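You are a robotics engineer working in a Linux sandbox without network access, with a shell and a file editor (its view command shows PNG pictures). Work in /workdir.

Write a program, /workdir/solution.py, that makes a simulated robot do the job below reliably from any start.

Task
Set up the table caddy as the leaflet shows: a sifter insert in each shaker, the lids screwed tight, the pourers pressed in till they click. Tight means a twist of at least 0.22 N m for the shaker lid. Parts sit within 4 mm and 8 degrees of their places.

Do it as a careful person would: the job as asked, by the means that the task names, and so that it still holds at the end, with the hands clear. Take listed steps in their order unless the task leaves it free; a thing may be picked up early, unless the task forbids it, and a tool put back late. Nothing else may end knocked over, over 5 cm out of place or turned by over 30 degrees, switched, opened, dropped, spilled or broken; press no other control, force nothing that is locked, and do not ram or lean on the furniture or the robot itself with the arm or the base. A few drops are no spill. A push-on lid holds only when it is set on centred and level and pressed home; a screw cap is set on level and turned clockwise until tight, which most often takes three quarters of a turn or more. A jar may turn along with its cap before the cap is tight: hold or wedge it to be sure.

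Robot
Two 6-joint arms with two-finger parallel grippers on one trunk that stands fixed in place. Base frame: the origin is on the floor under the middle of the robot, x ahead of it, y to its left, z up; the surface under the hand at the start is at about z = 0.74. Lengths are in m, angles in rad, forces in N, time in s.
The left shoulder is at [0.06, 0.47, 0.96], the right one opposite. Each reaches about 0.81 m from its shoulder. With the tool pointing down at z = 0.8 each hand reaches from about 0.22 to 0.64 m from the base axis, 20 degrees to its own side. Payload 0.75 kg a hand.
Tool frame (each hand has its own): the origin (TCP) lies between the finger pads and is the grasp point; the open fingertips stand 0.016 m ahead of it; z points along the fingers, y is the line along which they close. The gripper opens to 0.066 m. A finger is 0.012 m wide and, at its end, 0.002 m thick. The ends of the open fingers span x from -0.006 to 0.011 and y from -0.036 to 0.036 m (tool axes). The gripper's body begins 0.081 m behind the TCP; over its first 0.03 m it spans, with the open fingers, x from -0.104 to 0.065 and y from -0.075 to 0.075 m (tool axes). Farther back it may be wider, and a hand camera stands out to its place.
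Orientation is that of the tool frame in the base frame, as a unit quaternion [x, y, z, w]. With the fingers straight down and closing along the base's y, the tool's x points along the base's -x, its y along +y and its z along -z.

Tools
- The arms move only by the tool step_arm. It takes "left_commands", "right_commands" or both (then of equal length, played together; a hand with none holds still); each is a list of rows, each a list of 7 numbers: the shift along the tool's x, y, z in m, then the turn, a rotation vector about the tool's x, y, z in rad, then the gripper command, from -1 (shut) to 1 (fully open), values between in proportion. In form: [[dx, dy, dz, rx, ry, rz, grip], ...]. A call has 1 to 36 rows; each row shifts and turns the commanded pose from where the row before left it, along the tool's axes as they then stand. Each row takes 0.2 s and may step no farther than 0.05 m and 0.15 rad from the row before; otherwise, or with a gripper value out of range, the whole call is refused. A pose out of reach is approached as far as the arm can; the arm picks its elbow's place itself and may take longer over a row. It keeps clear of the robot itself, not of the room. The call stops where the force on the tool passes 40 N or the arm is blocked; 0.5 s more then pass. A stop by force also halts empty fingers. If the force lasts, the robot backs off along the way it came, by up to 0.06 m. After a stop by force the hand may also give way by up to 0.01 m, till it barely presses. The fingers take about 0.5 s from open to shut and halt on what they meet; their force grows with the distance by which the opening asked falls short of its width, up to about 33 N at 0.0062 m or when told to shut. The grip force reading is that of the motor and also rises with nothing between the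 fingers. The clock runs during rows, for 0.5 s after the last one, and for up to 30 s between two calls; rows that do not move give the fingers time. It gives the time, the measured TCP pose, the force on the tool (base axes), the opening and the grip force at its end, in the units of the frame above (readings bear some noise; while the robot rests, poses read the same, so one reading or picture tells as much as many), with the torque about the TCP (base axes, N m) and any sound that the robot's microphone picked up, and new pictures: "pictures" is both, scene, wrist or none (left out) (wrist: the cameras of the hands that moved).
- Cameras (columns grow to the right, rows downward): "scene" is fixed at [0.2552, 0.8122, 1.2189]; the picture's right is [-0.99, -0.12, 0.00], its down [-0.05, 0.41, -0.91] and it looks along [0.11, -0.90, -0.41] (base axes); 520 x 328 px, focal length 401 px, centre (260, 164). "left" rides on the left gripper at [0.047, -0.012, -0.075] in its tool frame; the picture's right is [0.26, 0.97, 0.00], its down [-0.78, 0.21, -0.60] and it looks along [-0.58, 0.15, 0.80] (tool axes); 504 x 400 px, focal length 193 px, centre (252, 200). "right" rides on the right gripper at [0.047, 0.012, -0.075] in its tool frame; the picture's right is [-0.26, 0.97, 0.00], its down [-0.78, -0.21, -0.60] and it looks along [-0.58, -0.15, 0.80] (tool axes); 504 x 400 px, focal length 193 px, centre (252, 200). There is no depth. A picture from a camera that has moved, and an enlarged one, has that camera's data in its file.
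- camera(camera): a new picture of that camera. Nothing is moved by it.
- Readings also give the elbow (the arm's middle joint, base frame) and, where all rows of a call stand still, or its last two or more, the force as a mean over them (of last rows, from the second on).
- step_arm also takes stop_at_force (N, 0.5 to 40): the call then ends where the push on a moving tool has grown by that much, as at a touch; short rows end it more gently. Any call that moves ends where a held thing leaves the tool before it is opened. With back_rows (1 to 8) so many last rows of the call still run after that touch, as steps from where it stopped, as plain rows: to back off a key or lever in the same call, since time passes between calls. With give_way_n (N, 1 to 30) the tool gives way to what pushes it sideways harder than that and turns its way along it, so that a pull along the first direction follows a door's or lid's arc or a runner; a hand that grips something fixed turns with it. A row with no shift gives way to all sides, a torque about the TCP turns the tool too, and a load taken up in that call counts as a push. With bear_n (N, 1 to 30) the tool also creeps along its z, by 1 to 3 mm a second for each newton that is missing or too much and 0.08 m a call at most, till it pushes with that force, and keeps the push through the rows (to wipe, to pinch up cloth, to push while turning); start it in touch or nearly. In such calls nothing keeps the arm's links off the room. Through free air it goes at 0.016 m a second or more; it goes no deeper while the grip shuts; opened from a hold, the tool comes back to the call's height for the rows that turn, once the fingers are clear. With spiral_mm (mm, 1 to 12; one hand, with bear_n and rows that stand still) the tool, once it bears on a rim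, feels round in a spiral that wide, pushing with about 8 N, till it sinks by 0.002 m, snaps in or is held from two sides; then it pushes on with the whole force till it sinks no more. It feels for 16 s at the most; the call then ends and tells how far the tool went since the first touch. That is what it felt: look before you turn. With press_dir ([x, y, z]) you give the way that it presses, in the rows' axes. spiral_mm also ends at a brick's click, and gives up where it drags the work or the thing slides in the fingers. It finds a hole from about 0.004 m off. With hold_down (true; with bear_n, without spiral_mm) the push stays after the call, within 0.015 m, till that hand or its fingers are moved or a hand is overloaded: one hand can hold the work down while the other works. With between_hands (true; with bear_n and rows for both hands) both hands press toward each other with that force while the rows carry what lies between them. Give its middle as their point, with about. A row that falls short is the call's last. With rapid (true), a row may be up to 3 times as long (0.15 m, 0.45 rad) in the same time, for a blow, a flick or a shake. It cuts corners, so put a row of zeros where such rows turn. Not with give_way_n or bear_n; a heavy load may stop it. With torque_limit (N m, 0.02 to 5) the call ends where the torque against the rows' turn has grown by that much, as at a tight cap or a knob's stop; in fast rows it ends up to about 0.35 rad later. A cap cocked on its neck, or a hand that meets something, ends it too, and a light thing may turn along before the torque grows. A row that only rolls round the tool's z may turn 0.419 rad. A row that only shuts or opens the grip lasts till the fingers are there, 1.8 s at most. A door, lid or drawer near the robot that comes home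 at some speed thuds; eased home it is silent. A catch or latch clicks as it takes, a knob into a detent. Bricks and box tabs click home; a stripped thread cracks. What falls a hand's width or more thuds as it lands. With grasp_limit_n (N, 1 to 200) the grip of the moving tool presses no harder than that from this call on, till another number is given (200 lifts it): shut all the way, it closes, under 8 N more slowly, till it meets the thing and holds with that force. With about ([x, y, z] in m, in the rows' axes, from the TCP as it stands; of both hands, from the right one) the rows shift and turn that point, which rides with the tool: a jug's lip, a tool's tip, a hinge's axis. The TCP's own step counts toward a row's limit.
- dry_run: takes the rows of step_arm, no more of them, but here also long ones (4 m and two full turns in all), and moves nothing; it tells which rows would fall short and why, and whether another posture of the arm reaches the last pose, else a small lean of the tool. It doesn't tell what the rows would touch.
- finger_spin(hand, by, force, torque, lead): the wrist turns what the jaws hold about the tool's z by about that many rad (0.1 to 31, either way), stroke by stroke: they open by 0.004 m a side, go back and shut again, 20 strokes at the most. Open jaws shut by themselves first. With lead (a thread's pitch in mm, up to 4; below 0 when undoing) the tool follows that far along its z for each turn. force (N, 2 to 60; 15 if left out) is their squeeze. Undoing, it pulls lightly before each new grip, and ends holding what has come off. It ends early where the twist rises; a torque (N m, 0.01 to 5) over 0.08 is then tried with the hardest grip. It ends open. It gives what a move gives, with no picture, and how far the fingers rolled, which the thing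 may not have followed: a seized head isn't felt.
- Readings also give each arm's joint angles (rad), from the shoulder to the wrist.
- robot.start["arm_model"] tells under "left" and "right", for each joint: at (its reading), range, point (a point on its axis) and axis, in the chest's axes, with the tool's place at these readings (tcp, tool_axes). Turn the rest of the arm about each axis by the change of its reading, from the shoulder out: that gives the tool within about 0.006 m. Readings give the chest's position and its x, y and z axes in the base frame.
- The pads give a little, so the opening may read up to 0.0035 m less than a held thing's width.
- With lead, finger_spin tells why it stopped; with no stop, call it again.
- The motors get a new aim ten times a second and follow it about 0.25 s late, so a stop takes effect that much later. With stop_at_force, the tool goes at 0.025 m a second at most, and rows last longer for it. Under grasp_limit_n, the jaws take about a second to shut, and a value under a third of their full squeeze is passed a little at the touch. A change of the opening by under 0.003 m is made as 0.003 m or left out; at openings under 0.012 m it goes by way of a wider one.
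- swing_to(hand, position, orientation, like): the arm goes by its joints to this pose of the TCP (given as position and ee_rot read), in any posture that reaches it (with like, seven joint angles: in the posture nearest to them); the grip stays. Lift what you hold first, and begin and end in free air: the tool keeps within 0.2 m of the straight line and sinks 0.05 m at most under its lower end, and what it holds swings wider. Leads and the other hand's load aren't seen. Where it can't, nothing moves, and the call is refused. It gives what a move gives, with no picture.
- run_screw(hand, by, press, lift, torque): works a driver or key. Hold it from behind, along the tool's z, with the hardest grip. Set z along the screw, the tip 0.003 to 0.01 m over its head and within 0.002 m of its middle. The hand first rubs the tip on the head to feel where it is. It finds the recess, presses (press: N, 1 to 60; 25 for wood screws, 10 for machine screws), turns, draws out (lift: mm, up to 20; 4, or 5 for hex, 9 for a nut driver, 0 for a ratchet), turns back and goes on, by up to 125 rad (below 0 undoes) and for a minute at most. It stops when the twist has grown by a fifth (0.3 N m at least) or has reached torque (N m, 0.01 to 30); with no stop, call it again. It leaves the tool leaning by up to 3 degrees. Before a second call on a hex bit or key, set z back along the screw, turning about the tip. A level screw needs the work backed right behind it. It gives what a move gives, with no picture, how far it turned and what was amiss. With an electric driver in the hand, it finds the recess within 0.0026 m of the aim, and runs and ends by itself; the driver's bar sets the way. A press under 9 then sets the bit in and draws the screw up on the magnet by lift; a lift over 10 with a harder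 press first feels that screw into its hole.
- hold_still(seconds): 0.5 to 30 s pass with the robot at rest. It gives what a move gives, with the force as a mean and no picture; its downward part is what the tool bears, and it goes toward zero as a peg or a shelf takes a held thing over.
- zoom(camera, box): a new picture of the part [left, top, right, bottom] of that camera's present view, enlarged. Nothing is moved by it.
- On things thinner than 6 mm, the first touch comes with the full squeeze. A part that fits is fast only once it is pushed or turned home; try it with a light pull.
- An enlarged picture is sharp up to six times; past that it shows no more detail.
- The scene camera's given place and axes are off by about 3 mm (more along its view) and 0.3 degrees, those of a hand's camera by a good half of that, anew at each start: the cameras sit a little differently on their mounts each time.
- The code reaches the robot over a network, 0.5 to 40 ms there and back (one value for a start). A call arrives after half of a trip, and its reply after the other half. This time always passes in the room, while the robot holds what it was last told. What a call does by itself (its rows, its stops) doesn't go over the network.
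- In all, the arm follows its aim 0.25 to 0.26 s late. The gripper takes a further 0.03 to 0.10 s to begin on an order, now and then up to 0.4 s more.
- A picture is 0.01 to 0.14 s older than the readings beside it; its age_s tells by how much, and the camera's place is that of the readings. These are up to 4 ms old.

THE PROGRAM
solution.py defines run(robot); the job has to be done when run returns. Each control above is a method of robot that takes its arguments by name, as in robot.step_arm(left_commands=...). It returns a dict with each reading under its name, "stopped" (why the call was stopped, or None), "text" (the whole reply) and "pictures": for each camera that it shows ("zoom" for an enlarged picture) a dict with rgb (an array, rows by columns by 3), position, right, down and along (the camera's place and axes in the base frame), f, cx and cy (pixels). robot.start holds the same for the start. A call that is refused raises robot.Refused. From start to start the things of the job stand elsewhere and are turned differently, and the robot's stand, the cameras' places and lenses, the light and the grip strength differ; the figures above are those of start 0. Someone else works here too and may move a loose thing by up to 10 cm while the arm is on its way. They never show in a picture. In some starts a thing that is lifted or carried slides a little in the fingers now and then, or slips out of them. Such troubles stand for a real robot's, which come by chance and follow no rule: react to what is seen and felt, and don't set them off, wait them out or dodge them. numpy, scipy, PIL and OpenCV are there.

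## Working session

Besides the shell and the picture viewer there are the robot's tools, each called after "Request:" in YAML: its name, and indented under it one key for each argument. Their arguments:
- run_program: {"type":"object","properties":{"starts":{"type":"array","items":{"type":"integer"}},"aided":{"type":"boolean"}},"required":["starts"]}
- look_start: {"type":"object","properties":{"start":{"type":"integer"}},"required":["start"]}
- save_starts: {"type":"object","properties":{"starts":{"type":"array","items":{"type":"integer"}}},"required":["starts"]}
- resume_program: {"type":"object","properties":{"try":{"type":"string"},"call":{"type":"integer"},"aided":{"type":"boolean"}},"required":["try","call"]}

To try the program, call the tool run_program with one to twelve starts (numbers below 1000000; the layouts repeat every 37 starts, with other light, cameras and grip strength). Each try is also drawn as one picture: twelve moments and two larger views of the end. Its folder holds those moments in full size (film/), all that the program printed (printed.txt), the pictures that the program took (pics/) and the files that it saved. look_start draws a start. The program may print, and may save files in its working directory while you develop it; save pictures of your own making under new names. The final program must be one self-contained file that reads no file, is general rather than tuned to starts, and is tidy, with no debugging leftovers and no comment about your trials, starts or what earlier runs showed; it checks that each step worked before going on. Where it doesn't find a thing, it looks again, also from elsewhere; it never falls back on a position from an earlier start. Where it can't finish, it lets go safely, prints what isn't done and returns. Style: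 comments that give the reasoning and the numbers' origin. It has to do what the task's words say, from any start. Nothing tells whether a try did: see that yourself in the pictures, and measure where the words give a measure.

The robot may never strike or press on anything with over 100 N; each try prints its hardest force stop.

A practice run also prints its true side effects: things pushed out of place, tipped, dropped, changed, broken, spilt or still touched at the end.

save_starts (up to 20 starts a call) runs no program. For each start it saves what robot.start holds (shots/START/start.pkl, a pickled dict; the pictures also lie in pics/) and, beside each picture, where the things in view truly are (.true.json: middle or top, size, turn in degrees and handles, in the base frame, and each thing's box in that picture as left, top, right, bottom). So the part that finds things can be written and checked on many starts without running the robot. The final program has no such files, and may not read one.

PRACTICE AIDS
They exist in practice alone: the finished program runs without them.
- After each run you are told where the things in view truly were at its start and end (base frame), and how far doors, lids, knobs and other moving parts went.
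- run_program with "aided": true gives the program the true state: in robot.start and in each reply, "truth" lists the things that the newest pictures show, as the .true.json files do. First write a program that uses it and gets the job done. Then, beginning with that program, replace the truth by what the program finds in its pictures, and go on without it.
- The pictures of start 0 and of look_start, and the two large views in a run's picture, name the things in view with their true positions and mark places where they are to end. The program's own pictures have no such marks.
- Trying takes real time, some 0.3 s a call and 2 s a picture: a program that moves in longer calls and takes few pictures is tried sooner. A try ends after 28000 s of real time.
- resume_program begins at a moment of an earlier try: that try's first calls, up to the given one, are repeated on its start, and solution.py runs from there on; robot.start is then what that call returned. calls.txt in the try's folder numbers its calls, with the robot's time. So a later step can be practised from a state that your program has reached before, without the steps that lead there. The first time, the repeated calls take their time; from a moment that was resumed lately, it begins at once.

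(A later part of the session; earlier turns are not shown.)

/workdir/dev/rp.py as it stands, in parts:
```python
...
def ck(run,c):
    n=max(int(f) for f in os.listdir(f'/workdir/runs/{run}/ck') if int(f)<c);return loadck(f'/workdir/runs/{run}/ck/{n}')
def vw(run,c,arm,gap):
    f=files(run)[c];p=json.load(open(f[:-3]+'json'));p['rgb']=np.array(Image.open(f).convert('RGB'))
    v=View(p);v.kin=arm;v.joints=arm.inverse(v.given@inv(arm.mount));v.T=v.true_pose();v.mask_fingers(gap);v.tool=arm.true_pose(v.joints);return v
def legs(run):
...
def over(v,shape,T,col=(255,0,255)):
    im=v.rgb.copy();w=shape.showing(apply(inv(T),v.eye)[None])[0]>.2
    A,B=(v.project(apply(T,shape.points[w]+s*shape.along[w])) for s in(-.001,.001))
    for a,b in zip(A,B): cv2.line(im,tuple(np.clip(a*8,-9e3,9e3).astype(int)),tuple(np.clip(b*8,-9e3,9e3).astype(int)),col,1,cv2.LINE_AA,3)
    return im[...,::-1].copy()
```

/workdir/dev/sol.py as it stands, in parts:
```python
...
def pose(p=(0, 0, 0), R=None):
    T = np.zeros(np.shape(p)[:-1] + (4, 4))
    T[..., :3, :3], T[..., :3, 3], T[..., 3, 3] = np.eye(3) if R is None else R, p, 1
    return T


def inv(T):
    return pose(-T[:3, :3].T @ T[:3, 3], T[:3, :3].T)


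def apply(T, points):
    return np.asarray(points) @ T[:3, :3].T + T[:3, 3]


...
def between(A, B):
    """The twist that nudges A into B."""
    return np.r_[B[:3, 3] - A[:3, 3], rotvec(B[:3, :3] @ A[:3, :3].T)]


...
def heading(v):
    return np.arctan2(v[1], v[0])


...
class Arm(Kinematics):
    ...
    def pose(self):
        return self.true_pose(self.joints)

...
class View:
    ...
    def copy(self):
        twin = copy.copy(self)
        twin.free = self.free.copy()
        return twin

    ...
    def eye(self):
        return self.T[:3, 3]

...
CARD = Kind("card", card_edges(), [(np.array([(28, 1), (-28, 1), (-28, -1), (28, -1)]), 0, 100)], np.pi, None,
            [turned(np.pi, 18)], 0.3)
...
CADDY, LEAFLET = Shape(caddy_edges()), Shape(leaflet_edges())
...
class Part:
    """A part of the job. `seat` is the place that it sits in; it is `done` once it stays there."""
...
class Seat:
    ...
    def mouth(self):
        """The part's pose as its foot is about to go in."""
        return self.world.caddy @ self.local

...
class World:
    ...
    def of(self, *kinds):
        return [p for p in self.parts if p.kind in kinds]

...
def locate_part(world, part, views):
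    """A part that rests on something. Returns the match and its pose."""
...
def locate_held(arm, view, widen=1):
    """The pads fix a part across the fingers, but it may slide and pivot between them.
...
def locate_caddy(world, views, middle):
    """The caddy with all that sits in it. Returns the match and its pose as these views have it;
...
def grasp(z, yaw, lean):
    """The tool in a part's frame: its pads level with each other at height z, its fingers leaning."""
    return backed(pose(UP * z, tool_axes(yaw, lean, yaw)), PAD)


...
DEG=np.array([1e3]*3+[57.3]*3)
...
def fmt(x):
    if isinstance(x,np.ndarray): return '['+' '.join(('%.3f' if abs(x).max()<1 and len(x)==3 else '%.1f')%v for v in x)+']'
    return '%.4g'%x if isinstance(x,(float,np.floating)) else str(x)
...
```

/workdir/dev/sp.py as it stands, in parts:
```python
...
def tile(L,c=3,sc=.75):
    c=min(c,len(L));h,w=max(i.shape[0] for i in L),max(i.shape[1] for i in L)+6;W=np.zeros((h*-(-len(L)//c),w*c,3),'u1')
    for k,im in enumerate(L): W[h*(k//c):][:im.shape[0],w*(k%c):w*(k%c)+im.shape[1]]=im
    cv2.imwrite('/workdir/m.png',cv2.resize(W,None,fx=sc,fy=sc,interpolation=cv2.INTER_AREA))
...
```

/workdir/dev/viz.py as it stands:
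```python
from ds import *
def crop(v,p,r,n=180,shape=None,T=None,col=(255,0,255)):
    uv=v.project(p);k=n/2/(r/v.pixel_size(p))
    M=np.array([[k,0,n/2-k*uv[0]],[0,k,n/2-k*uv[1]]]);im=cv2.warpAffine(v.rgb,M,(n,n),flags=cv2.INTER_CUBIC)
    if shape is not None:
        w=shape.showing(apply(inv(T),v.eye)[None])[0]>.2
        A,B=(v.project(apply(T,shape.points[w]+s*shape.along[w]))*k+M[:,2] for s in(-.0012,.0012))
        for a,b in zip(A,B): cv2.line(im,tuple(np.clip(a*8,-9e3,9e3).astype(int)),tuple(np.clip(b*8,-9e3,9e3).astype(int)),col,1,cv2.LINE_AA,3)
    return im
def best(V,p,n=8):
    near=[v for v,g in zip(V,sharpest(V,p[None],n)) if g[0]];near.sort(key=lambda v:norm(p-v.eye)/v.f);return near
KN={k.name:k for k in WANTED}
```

```bash
cd /workdir && cat dev/sp.py dev/rp.py; for s in 113 116 122; do echo "== $s"; grep -v 'ck cpu\| way ' runs/039_start$s/log.txt | tac | grep -m1 -B45 'LEG insert' | tac | head -24 | cut -c1-130; done
```

```text
import sys,glob,cv2,numpy as np,os,functools
@functools.cache
def files(run):
    d='/workdir/runs/'+run;F=sorted((f for f in glob.glob(d+'/pics/*.png') if '/000_' not in f),key=lambda f:int(os.path.basename(f).split('_')[0]))
    C=[int(l.split()[0]) for l in open(d+'/calls.txt') if l.split()[-1] in('zoom','camera')]
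    return dict(zip(C[len(C)-len(F):],F))
def tile(L,c=3,sc=.75):
    c=min(c,len(L));h,w=max(i.shape[0] for i in L),max(i.shape[1] for i in L)+6;W=np.zeros((h*-(-len(L)//c),w*c,3),'u1')
    for k,im in enumerate(L): W[h*(k//c):][:im.shape[0],w*(k%c):w*(k%c)+im.shape[1]]=im
    cv2.imwrite('/workdir/m.png',cv2.resize(W,None,fx=sc,fy=sc,interpolation=cv2.INTER_AREA))
if __name__=='__main__':
    L=[]
    for a in sys.argv[1:]:
        if 'start' in a: run=a;continue
        im=cv2.imread(files(run)[int(a)]);cv2.putText(im,a,(4,16),0,.55,(255,0,255),1);L.append(im)
    tile(L)
from viz import *
import sol,os,re
from sp import files,tile
def ck(run,c):
    n=max(int(f) for f in os.listdir(f'/workdir/runs/{run}/ck') if int(f)<c);return loadck(f'/workdir/runs/{run}/ck/{n}')
def vw(run,c,arm,gap):
    f=files(run)[c];p=json.load(open(f[:-3]+'json'));p['rgb']=np.array(Image.open(f).convert('RGB'))
    v=View(p);v.kin=arm;v.joints=arm.inverse(v.given@inv(arm.mount));v.T=v.true_pose();v.mask_fingers(gap);v.tool=arm.true_pose(v.joints);return v
def legs(run):
    out=[]
    for l in open(f'/workdir/runs/{run}/log.txt'):
        w=l.split()
        if len(w)>2 and w[2]=='LEG':
            m=re.match(r'(\d+) \S+ LEG (.*) (left|right) (\S+) (\S+) (\S+) (\S+) \[(.*?)\] (.*) \[(.*)\]',l);g=m.groups()
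            out.append(dict(c=int(g[0]),kind=KN[g[1]],arm=g[2],w=float(g[4]),z=float(g[5]),lean=float(g[6]),p=np.array(g[7].split(),float),seat=g[8],ev=[]))
        elif out and len(w)>2 and w[0].isdigit(): out[-1]['ev'].append((int(w[0]),w[2],l))
    return out
def over(v,shape,T,col=(255,0,255)):
    im=v.rgb.copy();w=shape.showing(apply(inv(T),v.eye)[None])[0]>.2
    A,B=(v.project(apply(T,shape.points[w]+s*shape.along[w])) for s in(-.001,.001))
    for a,b in zip(A,B): cv2.line(im,tuple(np.clip(a*8,-9e3,9e3).astype(int)),tuple(np.clip(b*8,-9e3,9e3).astype(int)),col,1,cv2.LINE_AA,3)
    return im[...,::-1].copy()
== 113
405 388 LEG insert left 0.9154 0.036 0.01239 0.6 [0.474 0.379 0.762] salt [0.561 -0.018 0.833]
408 393 confirm insert 0.6631 [1.1 -0.6 -0.1 0.0 -0.0 0.0]
411 396 confirm insert 0.6907 [0.4 0.3 -0.3 0.0 -0.0 0.0]
413 398 at [-1.5 1.2 -1.0 0.2 0.3 0.0]
415 400 grip 0.0347 0.036 [0.2 0.8 -0.4 -0.0 0.1 -0.1]
420 407 held 0.4264 [-6.2 0.4 -2.1 0.0 6.8 -0.0] 0.0347
420 407 held wide 0.5064 [-6.2 0.4 -2.1 0.0 6.8 -0.0]
422 408 caddy 0.6024 [0.4 -0.7 0.5 0.4 -0.3 0.8]
424 411  dip [0.0 -0.1 5.1 -0.7 -0.4 0.3]
426 414  up [1.0 -1.2 4.2]
427 415  in [2.0 -2.0 4.5] [-13.6, 12.3, 9.8]
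428 417  wiggle [2.5 -1.8 4.2]
432 421 held 0.4267 [1.6 0.5 1.0 -0.2 9.6 0.2] 0.0347
432 421 held wide 0.5067 [1.6 0.5 1.0 -0.2 9.6 0.2]
434 422 caddy 0.6305 [-0.3 -0.3 0.9 0.1 -0.1 0.4]
436 424  dip [0.2 1.3 5.7 1.2 0.7 0.2]
438 427  up [0.9 0.8 3.4]
439 428  in [1.9 -1.6 2.7] [-9.8, 7.9, 8.4]
440 430  wiggle [2.1 -1.5 2.8]
444 434 held 0.1158 [-4.8 -0.1 -8.9 0.1 7.9 -0.1] 0.0347
444 434 held wide 0.348 [-8.4 -0.3 -10.5 0.0 8.1 -0.0]
446 435 caddy 0.6251 [-0.3 -0.4 1.6 0.0 0.0 -0.2]
448 437  dip [-0.0 0.2 5.0 1.3 0.4 -0.0]
450 440  up [0.4 1.5 3.0]
== 116
364 390 LEG insert left 0.3345 0.036 0.01239 0.6 [0.462 0.139 0.762] oregano [0.429 -0.085 0.833]
368 399 confirm insert 0.6569 [-0.9 0.0 -0.2 0.0 -0.0 0.0]
371 401 confirm insert 0.7404 [0.0 0.1 -0.0 0.0 -0.0 -0.0]
373 403 at [-0.5 0.4 -1.3 -0.0 0.2 -0.0]
375 405 grip 0.0351 0.036 [1.5 -0.5 -0.1 -0.3 -0.5 0.1]
380 412 held 0.7156 [-0.7 0.3 -0.8 -0.1 -0.8 0.1] 0.0351
382 413 caddy 0.6645 [0.1 -0.6 -0.6 0.5 -0.1 0.2]
384 416  dip [-0.5 0.3 -0.1 0.2 0.1 0.1]
386 419  up [0.8 0.0 -1.0]
387 419  in [2.4 -0.3 -0.8] [-11.0, 13.8, 7.0]
388 422  wiggle [3.2 -0.4 -1.0]
392 425 held 0.7006 [1.3 0.2 -2.2 -0.1 2.1 0.0] 0.0351
394 426 caddy 0.657 [0.3 -0.1 0.4 0.4 0.2 -0.0]
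396 429  dip [0.3 0.4 0.1 -0.1 -0.0 0.2]
398 432  up [0.821 -0.054 0.291]
399 432  in [0.3 -2.0 0.4] [-11.2, 13.6, 8.4]
400 434  wiggle [-0.1 -3.7 0.8]
404 438 held 0.6887 [0.9 -0.1 -1.5 0.1 -0.2 -0.1] 0.0351
406 439 caddy 0.6675 [0.2 -0.2 -0.5 0.4 -0.0 -0.2]
408 442  dip [-0.9 -1.4 1.9 -0.4 0.0 0.3]
410 444  up [0.6 -1.6 2.4]
411 445  in [1.8 -2.6 3.2] [-9.4, 13.4, 7.9]
412 448  wiggle [2.6 -3.2 3.0]
412 448 TROUBLE the insert does not go in
== 122
301 280 LEG insert left 0.04 0.036 0.01077 0.3 [0.461 0.157 0.762] cheese [0.375 -0.041 0.833]
305 289 confirm insert 0.7138 [-0.9 -0.2 0.3 0.0 -0.0 -0.0]
308 291 confirm insert 0.7576 [0.0 -0.1 -0.0 0.0 -0.0 -0.0]
310 294 at [0.4 -0.7 -0.0 0.1 0.1 -0.2]
312 296 grip 0.0348 0.036 [2.9 -1.3 0.3 -0.3 -0.1 -0.1]
317 302 held 0.3893 [-6.4 -1.2 -2.2 0.4 -9.5 -0.1] 0.0348
317 302 held wide 0.583 [-21.8 -1.4 -13.0 0.0 -18.3 -0.0]
319 303 caddy 0.6357 [-1.3 0.3 0.4 -0.2 -0.9 0.1]
321 307  dip [1.1 -6.8 15.2 -1.7 -0.9 -0.0]
323 309  up [1.5 -6.4 13.7]
324 310  in [0.7 -4.4 11.5] [-8.9, 13.9, 16.2]
325 313  wiggle [-0.3 -6.7 10.9]
329 316 held 0.06723 [-7.4 -0.8 -2.7 -0.4 5.0 0.2] 0.0348
329 316 held wide 0.466 [23.1 -0.3 9.8 0.0 -8.8 0.1]
329 316 TROUBLE the insert has slid in the fingers
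334 321 held 0.5427 [-3.6 1.2 3.6 -0.5 22.6 0.1] 0.0348
334 321 held wide 0.6227 [-3.6 1.2 3.6 -0.5 22.6 0.1]
336 324 down [0.5 0.2 -1.3 -0.2 -0.1 0.1]
342 329 confirm insert 0.6906 [-0.9 4.0 -2.5 8.8 4.0 -0.2]
342 329 EXC Traceback (most recent call last):
  File "solution.py", line 2434, in run
    job.work()
    ~~~~~~~~^^
  File "solution.py", line 2387, in work
```

```bash
cd /workdir/dev && python3 sp.py 039_start113 411 420 432 039_start116 380 392 039_start122 317 329 334 039_start112 493
```

```text
(no output)
```

View /workdir/m.png

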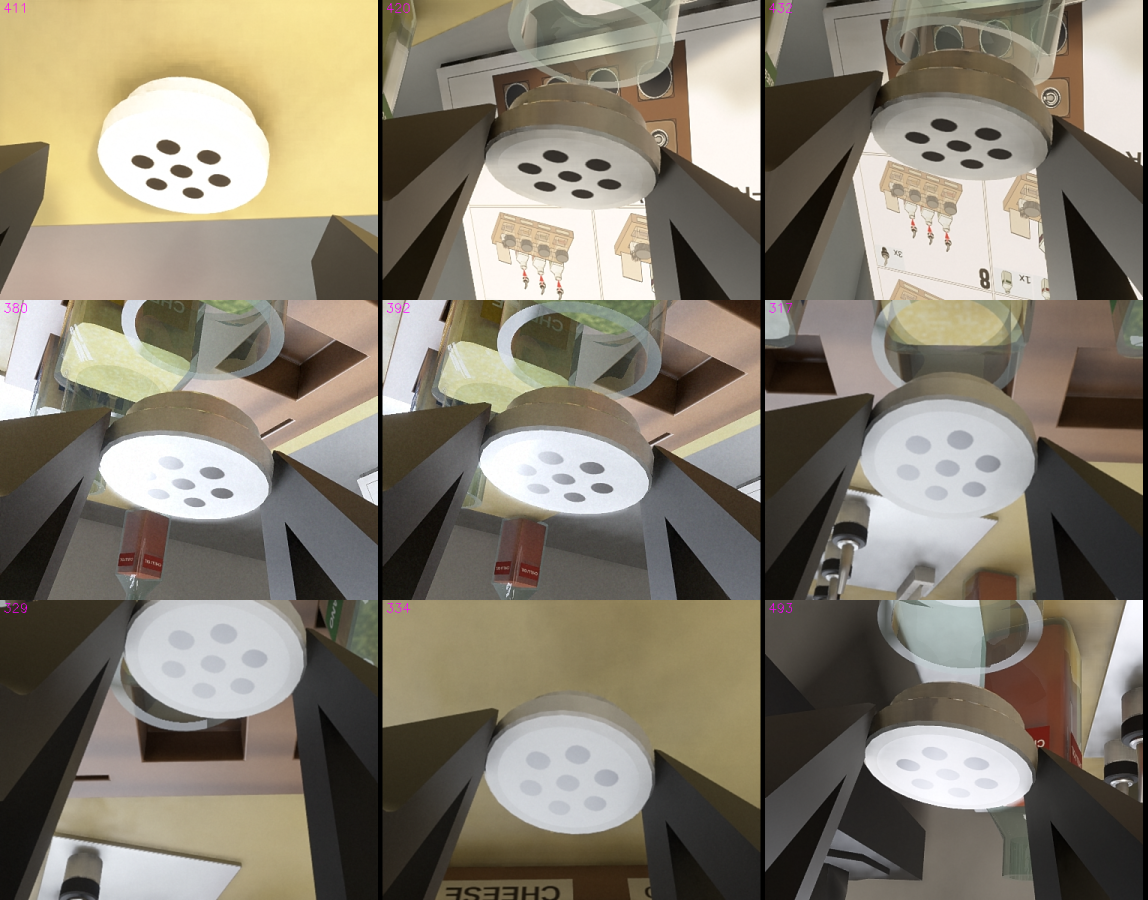

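```bash
cd /workdir/dev && cat viz.py | head -30; cat > t20.py <<'E'
from rp import *
class Fake:
    def __init__(s,v,kind,hold,gap,w): s.pose,s.hold,s.load,s.gap,s.width=v.tool,hold,Part(kind,np.eye(4)),gap,w
run=sys.argv[1];L=[]
for c in map(int,sys.argv[2:]):
    leg=[l for l in legs(run) if l['c']<c][-1];job=ck(run,leg['c']+1);W=job.world;arm=[a for a in job.arms if a.name==leg['arm']][0]
    v=vw(run,c,arm,.035);v2=vw(run,c+2,arm,.035);k=leg['kind']
    m,hold=locate_held(Fake(v,k,grasp(leg['z'],0,leg['lean']),.035,leg['w']),v)
    seat=[s for st in W.steps for s in st if s.kind is k and s.name==leg['seat']][0]
    P=Part(k,v.tool@inv(hold));W.parts.append(P)
    m2,cad=locate_caddy(W,[v2],seat.mouth[:3,3]);sh=seat.below.occupant;T=cad@inv(W.caddy)@sh.pose
    print(c,m,m2,fmt(between(W.caddy,cad)*DEG))
    for u in(v,v2):
        im=over(u,k.shape,P.pose,(0,255,0));u.rgb=im[...,::-1].copy();im=over(u,sh.shape,T);u.rgb=im[...,::-1].copy();L.append(over(u,CADDY,cad,(0,0,255)))
tile(L,2,1.1)
E
python3 t20.py 039_start116 380 404
```

```text
from ds import *
def crop(v,p,r,n=180,shape=None,T=None,col=(255,0,255)):
    uv=v.project(p);k=n/2/(r/v.pixel_size(p))
    M=np.array([[k,0,n/2-k*uv[0]],[0,k,n/2-k*uv[1]]]);im=cv2.warpAffine(v.rgb,M,(n,n),flags=cv2.INTER_CUBIC)
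    if shape is not None:
        w=shape.showing(apply(inv(T),v.eye)[None])[0]>.2
        A,B=(v.project(apply(T,shape.points[w]+s*shape.along[w]))*k+M[:,2] for s in(-.0012,.0012))
        for a,b in zip(A,B): cv2.line(im,tuple(np.clip(a*8,-9e3,9e3).astype(int)),tuple(np.clip(b*8,-9e3,9e3).astype(int)),col,1,cv2.LINE_AA,3)
    return im
def best(V,p,n=8):
    near=[v for v,g in zip(V,sharpest(V,p[None],n)) if g[0]];near.sort(key=lambda v:norm(p-v.eye)/v.f);return near
KN={k.name:k for k in WANTED}
380 0.6984198491020455 0.6644462239072653 [0.3 0.0 -0.8 0.5 -0.1 0.2]
404 0.6876474202403825 0.6687615096249688 [0.5 0.4 -0.7 0.4 -0.1 0.0]
```

View /workdir/m.png

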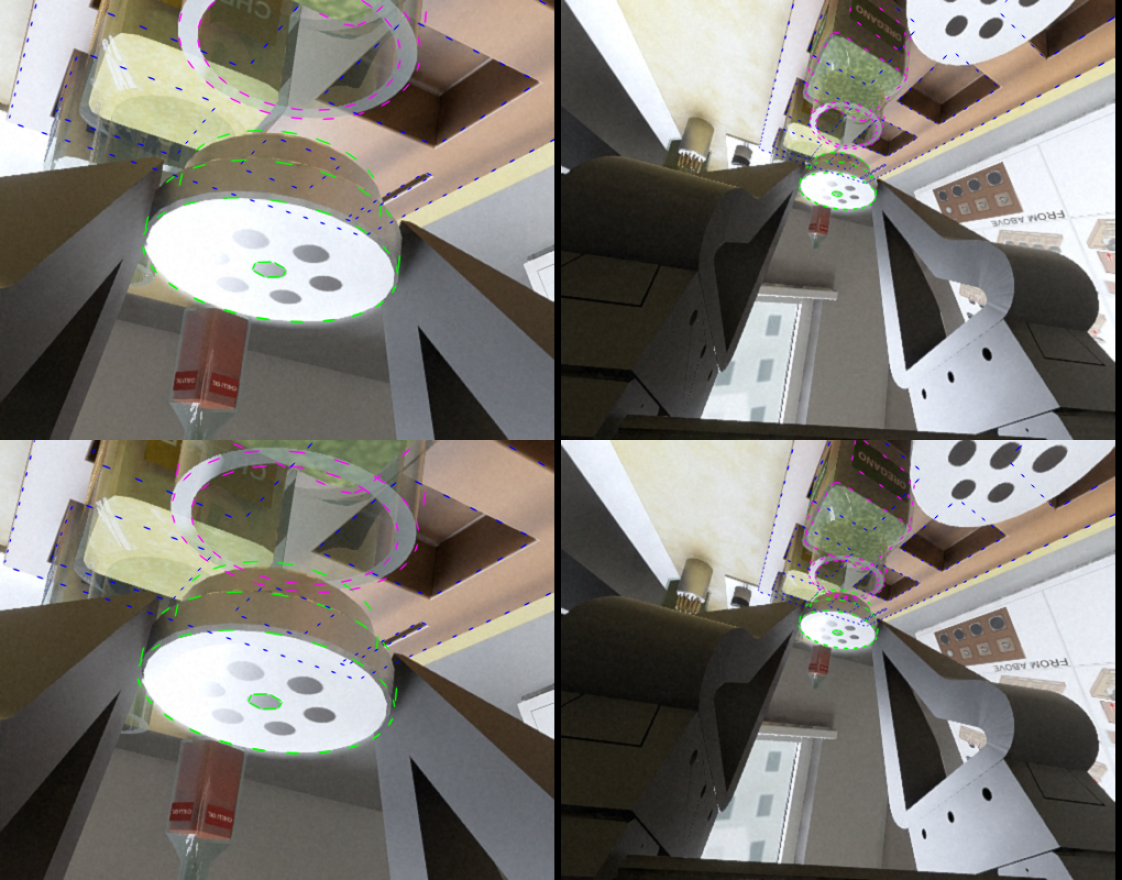

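```bash
cd /workdir && grep -v 'ck cpu\| way ' runs/039_start120/log.txt | tac | grep -m2 -B45 'LEG' | tac | head -24 | cut -c1-150;  grep -v 'ck cpu\| way ' runs/039_start117/log.txt | grep -A17 'LEG card' | cut -c1-150 | head -44; cd dev; python3 sp.py 039_start115 848 858 863 871 039_start120 1012 039_start118 299 302 039_start111 265 039_start119 359
```

```text
971 1295 LEG chilli oil right 10.95 0.045 0.018 1.8 [0.693 -0.373 0.763] None [0.572 -0.297 0.776]
974 1301 confirm chilli oil 0.6292 [0.0 -0.5 -1.0 0.0 -0.0 0.1]
977 1303 confirm chilli oil 0.5709 [0.0 -0.1 0.0 -0.0 -0.0 0.0]
979 1305 at [-0.8 -0.0 -0.0 -0.2 -0.1 0.0]
981 1308 grip 0.0447 0.045 [0.3 0.1 -0.2 -0.1 -0.2 0.0]
986 1315 held 0.3551 [1.4 0.2 -3.0 0.1 -0.8 -0.5] 0.0447
986 1315 held wide 0.4351 [1.4 0.2 -3.0 0.1 -0.8 -0.5]
988 1317 down [-0.5 1.0 1.4 -0.1 -0.1 -0.3]
994 1322 confirm chilli oil 0.4633 [0.6 -0.4 1.9 -0.0 0.0 -0.8]
994 1322 LEG chilli oil right 3.44 0.0244 0.113 0.75 [0.541 -0.349 0.778] chilli oil [0.504 -0.035 0.762]
998 1327 confirm chilli oil 0.608 [0.3 0.0 -1.6 0.0 -0.0 -0.8]
1001 1329 confirm chilli oil 0.6213 [0.3 1.4 -1.4 0.0 -0.0 0.2]
1003 1332 at [0.3 -1.0 -0.0 -0.2 -0.1 -0.3]
1005 1334 grip 0.0237 0.0244 [0.9 -1.0 -0.1 -0.3 -0.0 -0.2]
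1012 1350 held 0.2849 [-25.5 0.4 11.2 -0.5 -12.0 -0.5] 0.0229
1012 1350 held wide 0.6203 [-52.6 2.6 29.3 -1.4 -29.2 0.8]
1014 1351 caddy 0.5686 [-0.6 -0.6 1.6 0.2 0.7 -0.2]
1016 1355  dip [-0.1 1.3 1.1 0.2 0.1 0.0]
1018 1358  up [2.8 3.9 5.4]
1018 1358 TROUBLE out of reach
1019 1359 TROUBLE out of reach
1025 1369 held 0.536 [-0.6 -0.3 2.3 0.6 -3.5 -0.2] 0.0229
1027 1371 down [1.9 1.5 -1.1 0.1 -0.2 -0.4]
1033 1376 confirm chilli oil 0.5397 [6.7 -1.6 -1.2 0.0 0.0 -9.3]
840 1081 LEG card right 0.3434 0.002 0.075 0.6 [0.452 -0.353 0.808] card [0.432 0.076 0.762]
850 1092 confirm card 0.3468 [-3.4 2.3 0.8 0.0 -0.0 -6.2]
853 1094 confirm card 0.4279 [2.3 -1.2 2.2 -0.0 -0.0 -2.3]
855 1096 at [-0.2 0.9 -0.1 0.4 0.2 0.1]
857 1098 grip 0.0012 0.002 [1.1 -0.2 -0.8 -0.1 0.1 0.2]
862 1109 held 0 [0.0 -0.0 0.0 0.0 0.0 0.0] 0.0009
862 1109 held wide 0.08 [0.0 -0.0 0.0 0.0 0.0 0.0]
864 1110 caddy 0.58 [1.4 2.4 1.3 0.3 0.4 0.5]
866 1112  dip [0.9 -0.1 5.6 0.3 -0.2 -0.1]
867 1113  sweep [0.8 0.2 5.7 0.4 0.2 -0.4]
868 1114  sweep [3.3 0.5 5.7 0.5 -0.2 -0.5]
869 1116  sweep [0.3 1.3 5.5 0.4 -0.0 -0.4]
870 1118  sweep [3.7 1.3 5.8 0.7 -0.5 -0.2]
872 1122  up [0.8 3.2 2.5]
873 1122  in [4.3 3.4 2.3] [-12.2, -14.1, 11.2]
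877 1126 held 0 [0.0 -0.0 0.0 0.0 0.0 0.0] 0.0009
877 1126 held wide 0.08 [0.0 -0.0 0.0 0.0 0.0 0.0]
879 1127 caddy 0.5805 [-0.0 0.2 1.4 -0.0 0.3 -0.4]
```

View /workdir/m.png

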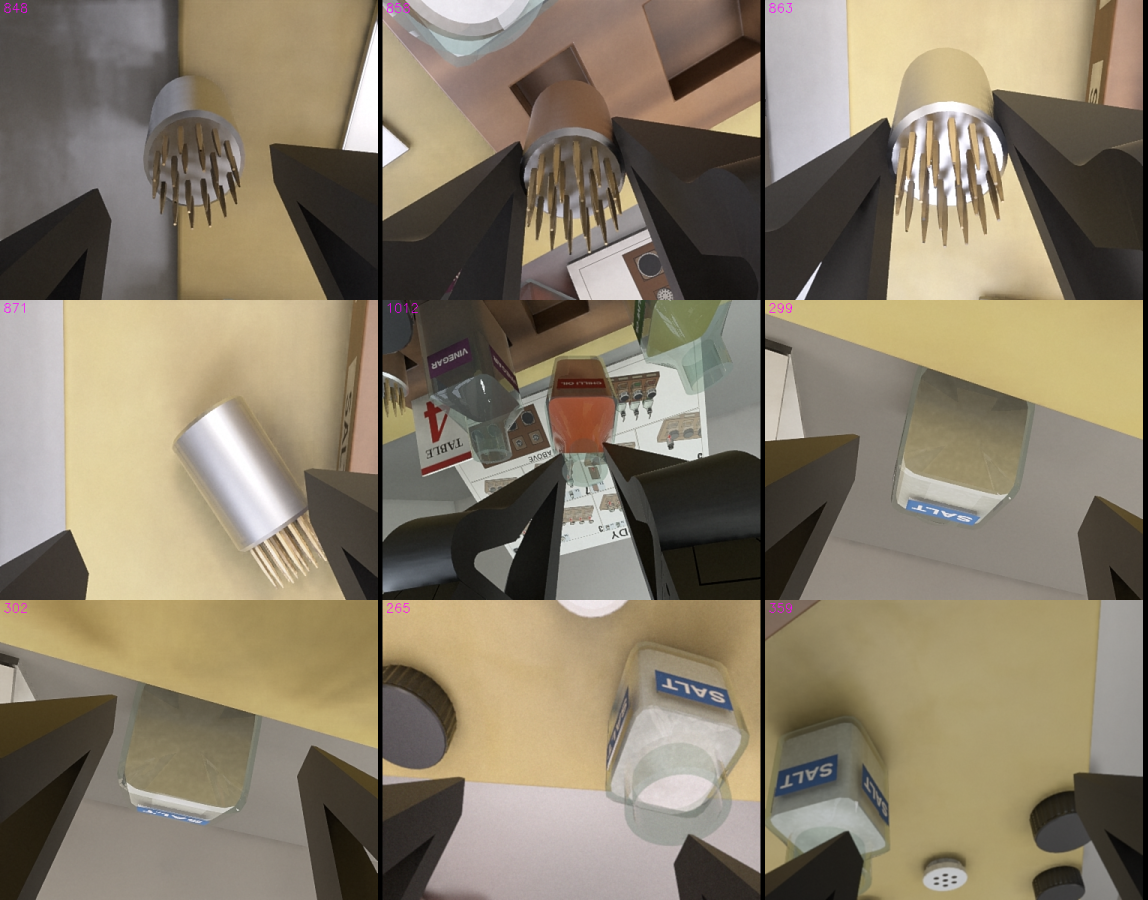

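```bash
cd /workdir && grep -v 'ck cpu\| way ' runs/039_start120/log.txt | grep -A22 'LEG card' | cut -c1-150 | head -24; grep 'zoom\|camera' runs/039_start117/calls.txt | awk '$1>838 && $1<880' | tr '\n' ';'; cd dev; python3 sp.py 039_start117 844 847 850 853 862 864
```

```text
866 1183 LEG card right 0.04 0.002 0.075 0.3 [0.457 -0.404 0.803] card [0.536 -0.176 0.762]
876 1192 confirm card 0.3796 [-9.0 0.8 1.8 0.0 -0.0 0.2]
879 1195 confirm card 0.3753 [-0.2 0.3 0.2 0.0 -0.0 0.7]
881 1197 at [0.1 -0.9 0.1 -0.2 0.0 -0.1]
883 1199 grip 0.0013 0.002 [1.0 -0.5 -0.6 -0.1 -0.5 0.7]
887 1203 held 0.02586 [-0.0 0.0 -0.0 0.0 0.0 0.0] 0.0008
887 1203 held wide 0.1059 [-0.0 0.0 -0.0 0.0 0.0 0.0]
889 1204 caddy 0.5569 [0.1 0.4 0.3 0.3 0.1 0.1]
891 1206  dip [0.3 -0.8 -0.1 0.3 0.1 0.0]
893 1210  up [-1.4 -2.7 -10.3]
894 1211  in [0.1 0.3 -13.2] [-1.3, 0.0, 2.2]
895 1212  in [0.1 -0.2 -21.3] [2.2, 0.8, 4.1]
901 1217 caddy 0.5535 [0.6 -0.1 1.2 0.1 -0.4 0.1]
907 1221 SEATED card card 0.6566 [-1.0 -1.7 1.8 -0.3 -0.4 0.2]
907 1221 LEG vinegar right 0.04 0.045 0.073 0.3 [0.290 -0.175 0.817] vinegar [0.503 -0.105 0.762]
910 1226 confirm vinegar 0.7463 [-1.0 0.5 -2.1 -0.0 0.0 -0.5]
913 1229 confirm vinegar 0.7508 [-0.3 0.2 -0.5 -0.0 -0.0 0.0]
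915 1231 at [0.8 0.2 0.1 0.1 0.0 0.1]
917 1233 grip 0.0447 0.045 [0.6 0.1 -0.4 0.3 0.1 -0.1]
923 1243 held 0.6437 [1.7 -0.5 -2.2 0.3 2.3 -0.2] 0.0447
925 1244 caddy 0.6355 [-0.6 -0.7 0.9 -0.0 -0.1 0.0]
927 1246  dip [0.2 0.5 -0.1 -0.1 0.1 -0.0]
929 1249  up [-2.6 -1.3 -9.8]
840 1081.2 s zoom;844 1087.1 s zoom;847 1089.7 s zoom;850 1091.8 s zoom;853 1093.9 s zoom;862 1108.8 s zoom;864 1109.9 s camera;877 1126.3 s zoom;879 1127.4 s camera;
```

View /workdir/m.png

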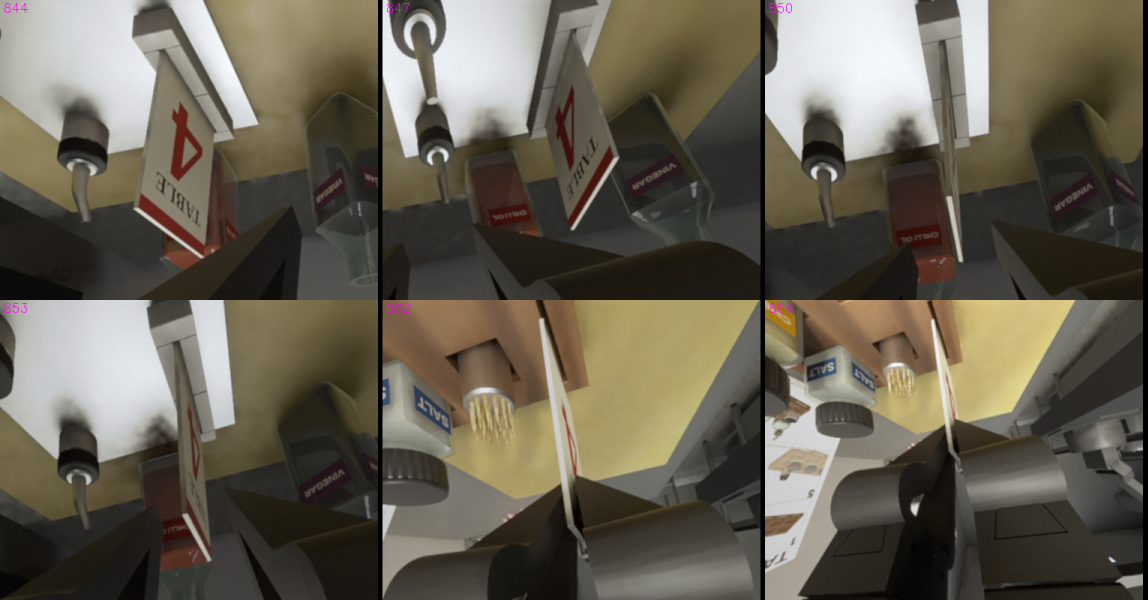

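```bash
cd /workdir/dev && export OMP_NUM_THREADS=1 OPENBLAS_NUM_THREADS=1 && cat > hd.py <<'E'
from rp import *
import glob
class Fake:
    def __init__(s,v,kind,hold,gap,w): s.pose,s.hold,s.load,s.gap,s.width=v.tool,hold,Part(kind,np.eye(4)),gap,w
def helds(pat,first=True,kinds=None):
    for d in sorted(sum((glob.glob('/workdir/runs/'+p+'_*') for p in pat.split(',')),[])):
        run=os.path.basename(d);job=ck(run,300 if '037' in run or '039' in run else 200)
        for leg in legs(run):
            if kinds and leg['kind'].name not in kinds: continue
            ev=[e for e in leg['ev'] if e[1]=='held' and 'wide' not in e[2]]
            for c,_,l in ev[:1 if first else 3]:
                arm=[a for a in job.arms if a.name==leg['arm']][0];gap=float(l.split()[-1])
                if gap<.0004: continue
                yaw=np.pi/4 if abs(leg['w']-.0566)<1e-3 else 0
                yield dict(run=run,c=c,kind=leg['kind'],v=vw(run,c,arm,gap),hold=grasp(leg['z'],yaw,leg['lean']),gap=gap,w=leg['w'],leg=leg,log=l,arm=arm,neck=leg['kind'].period==np.pi/2 and leg['w']<.04)
def show(h,shape,hold,n=230,r=None):
    T=h['v'].tool@inv(hold);im=crop(h['v'],apply(T,h['kind'].middle),r or h['kind'].radius+.008,n,shape,T)[...,::-1].copy()
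    cv2.putText(im,'%s:%d'%(h['run'].split('t')[-1],h['c']),(2,12),0,.4,(0,255,0),1);return im
if __name__=='__main__':
    L=[show(h,h['kind'].shape,h['hold'],190) for h in helds(sys.argv[1],True,sys.argv[2:])];print(len(L));tile(L[:42],7,.9)
E
python3 hd.py 037,039 insert; python3 - <<'E'
from rp import *
import glob
for d in sorted(glob.glob('/workdir/runs/039_*')):
    r=os.path.basename(d);print(r[-3:],' '.join('%s%d%s'%(l['kind'].name[:2],sum(e[1]=='dip' for e in l['ev']),'w'*sum(e[1]=='wiggle' for e in l['ev'])) for l in legs(r) if l['seat']!='None'))
E
```

```text
111 ch1 or1 ch1
112 or1 sa1 ch1 ch1 in1 in1 in1 in2ww
113 ch1 or1 ch1 sa1 in1 in1 in1 in3www
114 ch1 or1 ch1 sa1 in1 in1 in1 li1
115 ch1 or1w ch1 sa1 in1 in1 in1 li1w li1w li1 to0
116 ch1 or1 sa1 ch1 in1w in3www
117 sa1 or1 ch1 ch1 in1w in1w in1 in1 li1w li1 li1 li1w to1 ca3
118 ch1 or1 ch1
119 ch1 ch1 or1w sa0
120 ch1 or1 ch1w sa1 in1 in1w in1 in1w li1 li1 li1 li1 to1 ca1 vi1 ol1 ch1
121 ch1 or1 ch1w sa1 in1 in1w in0
122 ch1 ch1 or1 sa1 in1wTraceback (most recent call last):
  File "/workdir/dev/hd.py", line 20, in <module>
    L=[show(h,h['kind'].shape,h['hold'],190) for h in helds(sys.argv[1],True,sys.argv[2:])];print(len(L));tile(L[:42],7,.9)
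                                                      ~~~~~^^^^^^^^^^^^^^^^^^^^^^^^^^^^^^^
  File "/workdir/dev/hd.py", line 7, in helds
    run=os.path.basename(d);job=ck(run,300 if '037' in run or '039' in run else 200)
                                ~~^^^^^^^^^^^^^^^^^^^^^^^^^^^^^^^^^^^^^^^^^^^^^^^^^^
  File "/workdir/dev/rp.py", line 5, in ck
    n=max(int(f) for f in os.listdir(f'/workdir/runs/{run}/ck') if int(f)<c);return loadck(f'/workdir/runs/{run}/ck/{n}')
                                                                                    ~~~~~~^^^^^^^^^^^^^^^^^^^^^^^^^^^^^^^
  File "/workdir/dev/sol.py", line 2426, in loadck
    def loadck(f): return Up(open(f,'rb')).load()
                          ~~~~~~~~~~~~~~~~~~~~~^^
EOFError: Ran out of input
```

View /workdir/m.png

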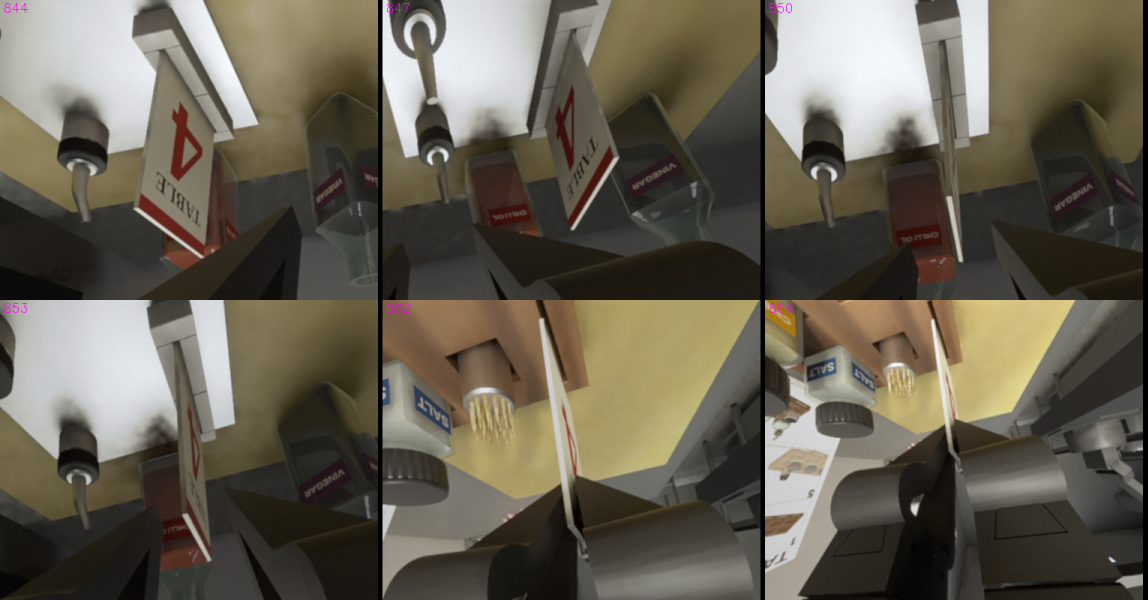

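```bash
cd /workdir/dev && export OMP_NUM_THREADS=1 OPENBLAS_NUM_THREADS=1 && find ../runs -path '*/ck/*' -size 0 -delete; python3 hd.py 037,039 insert
```

```text
43
```

View /workdir/m.png

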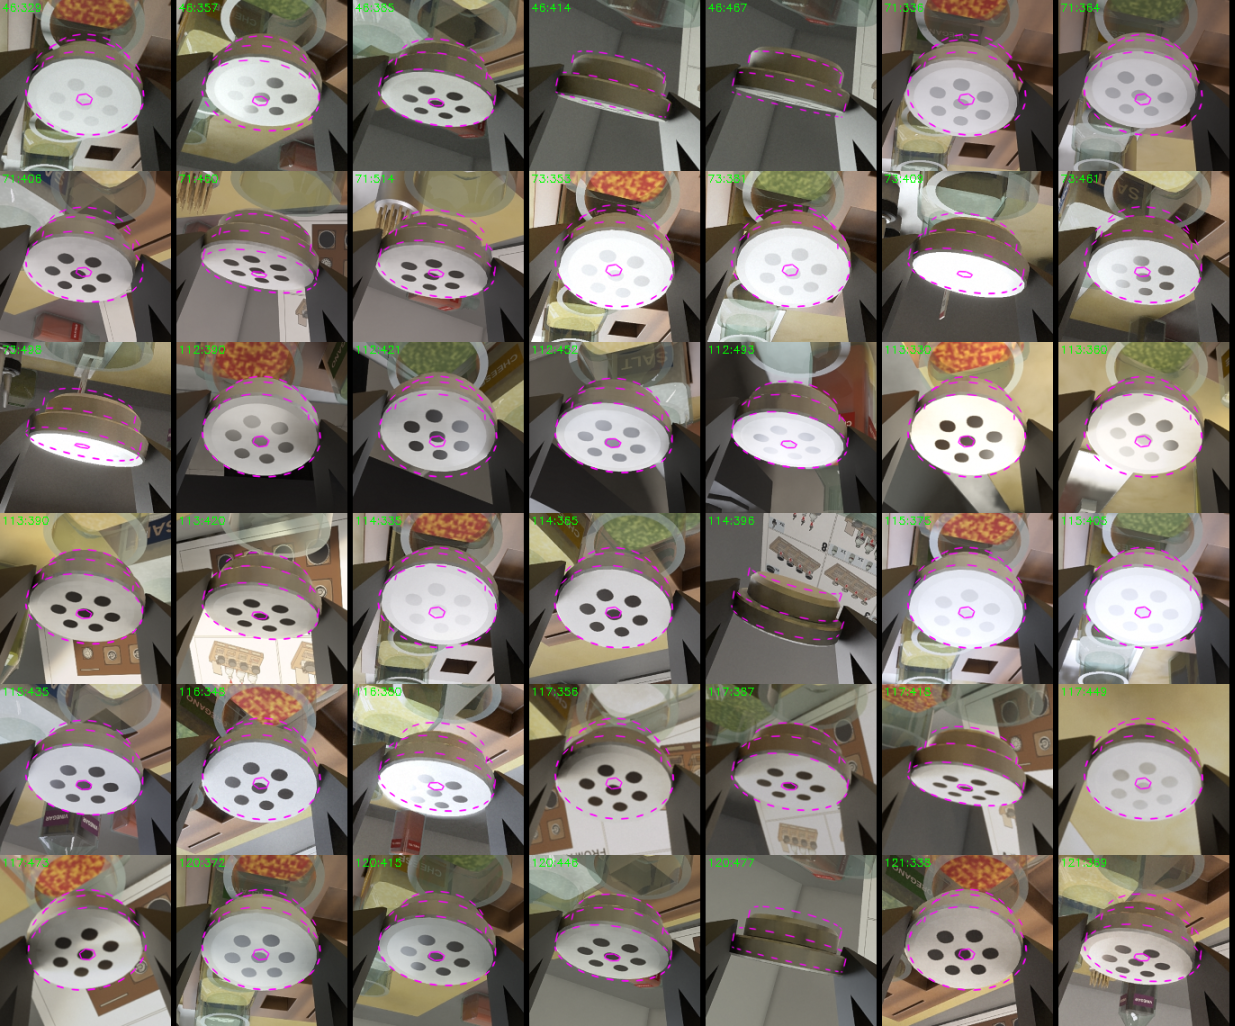

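```bash
cd /workdir/dev && export OMP_NUM_THREADS=1 OPENBLAS_NUM_THREADS=1 && cat > t21.py <<'E'
from hd import *
L=[]
for run,cs in(('039_start117',(844,847,850,853)),('039_start120',(870,873,876,879))):
    job=ck(run,cs[0]-3);W=job.world;p=W.of(CARD)[0];arm=job.arms[1];V=[vw(run,c,arm,.026) for c in cs]
    print(fmt(p.middle),np.degrees(heading(p.pose[:,0])),np.degrees(heading(W.tray[:,0])))
    for n in(3,4):
        m,p.pose=locate_part(W,p,V[:n]);print(m,fmt(p.middle),np.degrees(heading(p.pose[:,0])),fmt(p.pose[:3,2]))
    L+=[crop(v,p.middle,.065,300,CARD.shape,p.pose)[...,::-1] for v in V]
tile(L,4,1)
E
python3 t21.py
```

```text
[0.452 -0.353 0.808] 95.5183646350535 -2.291831180523293
0.35961731643024397 [0.449 -0.351 0.809] 89.54663847064934 [-0.000 -0.000 1.000]
0.42631589073642306 [0.451 -0.352 0.810] 87.59669600947926 [-0.000 -0.000 1.000]
[0.457 -0.404 0.803] 88.15185501812029 0.0
0.3840796860638826 [0.448 -0.403 0.805] 88.18771662902033 [-0.000 -0.000 1.000]
0.38133979788898464 [0.448 -0.403 0.805] 88.89470998254527 [-0.000 -0.000 1.000]
```

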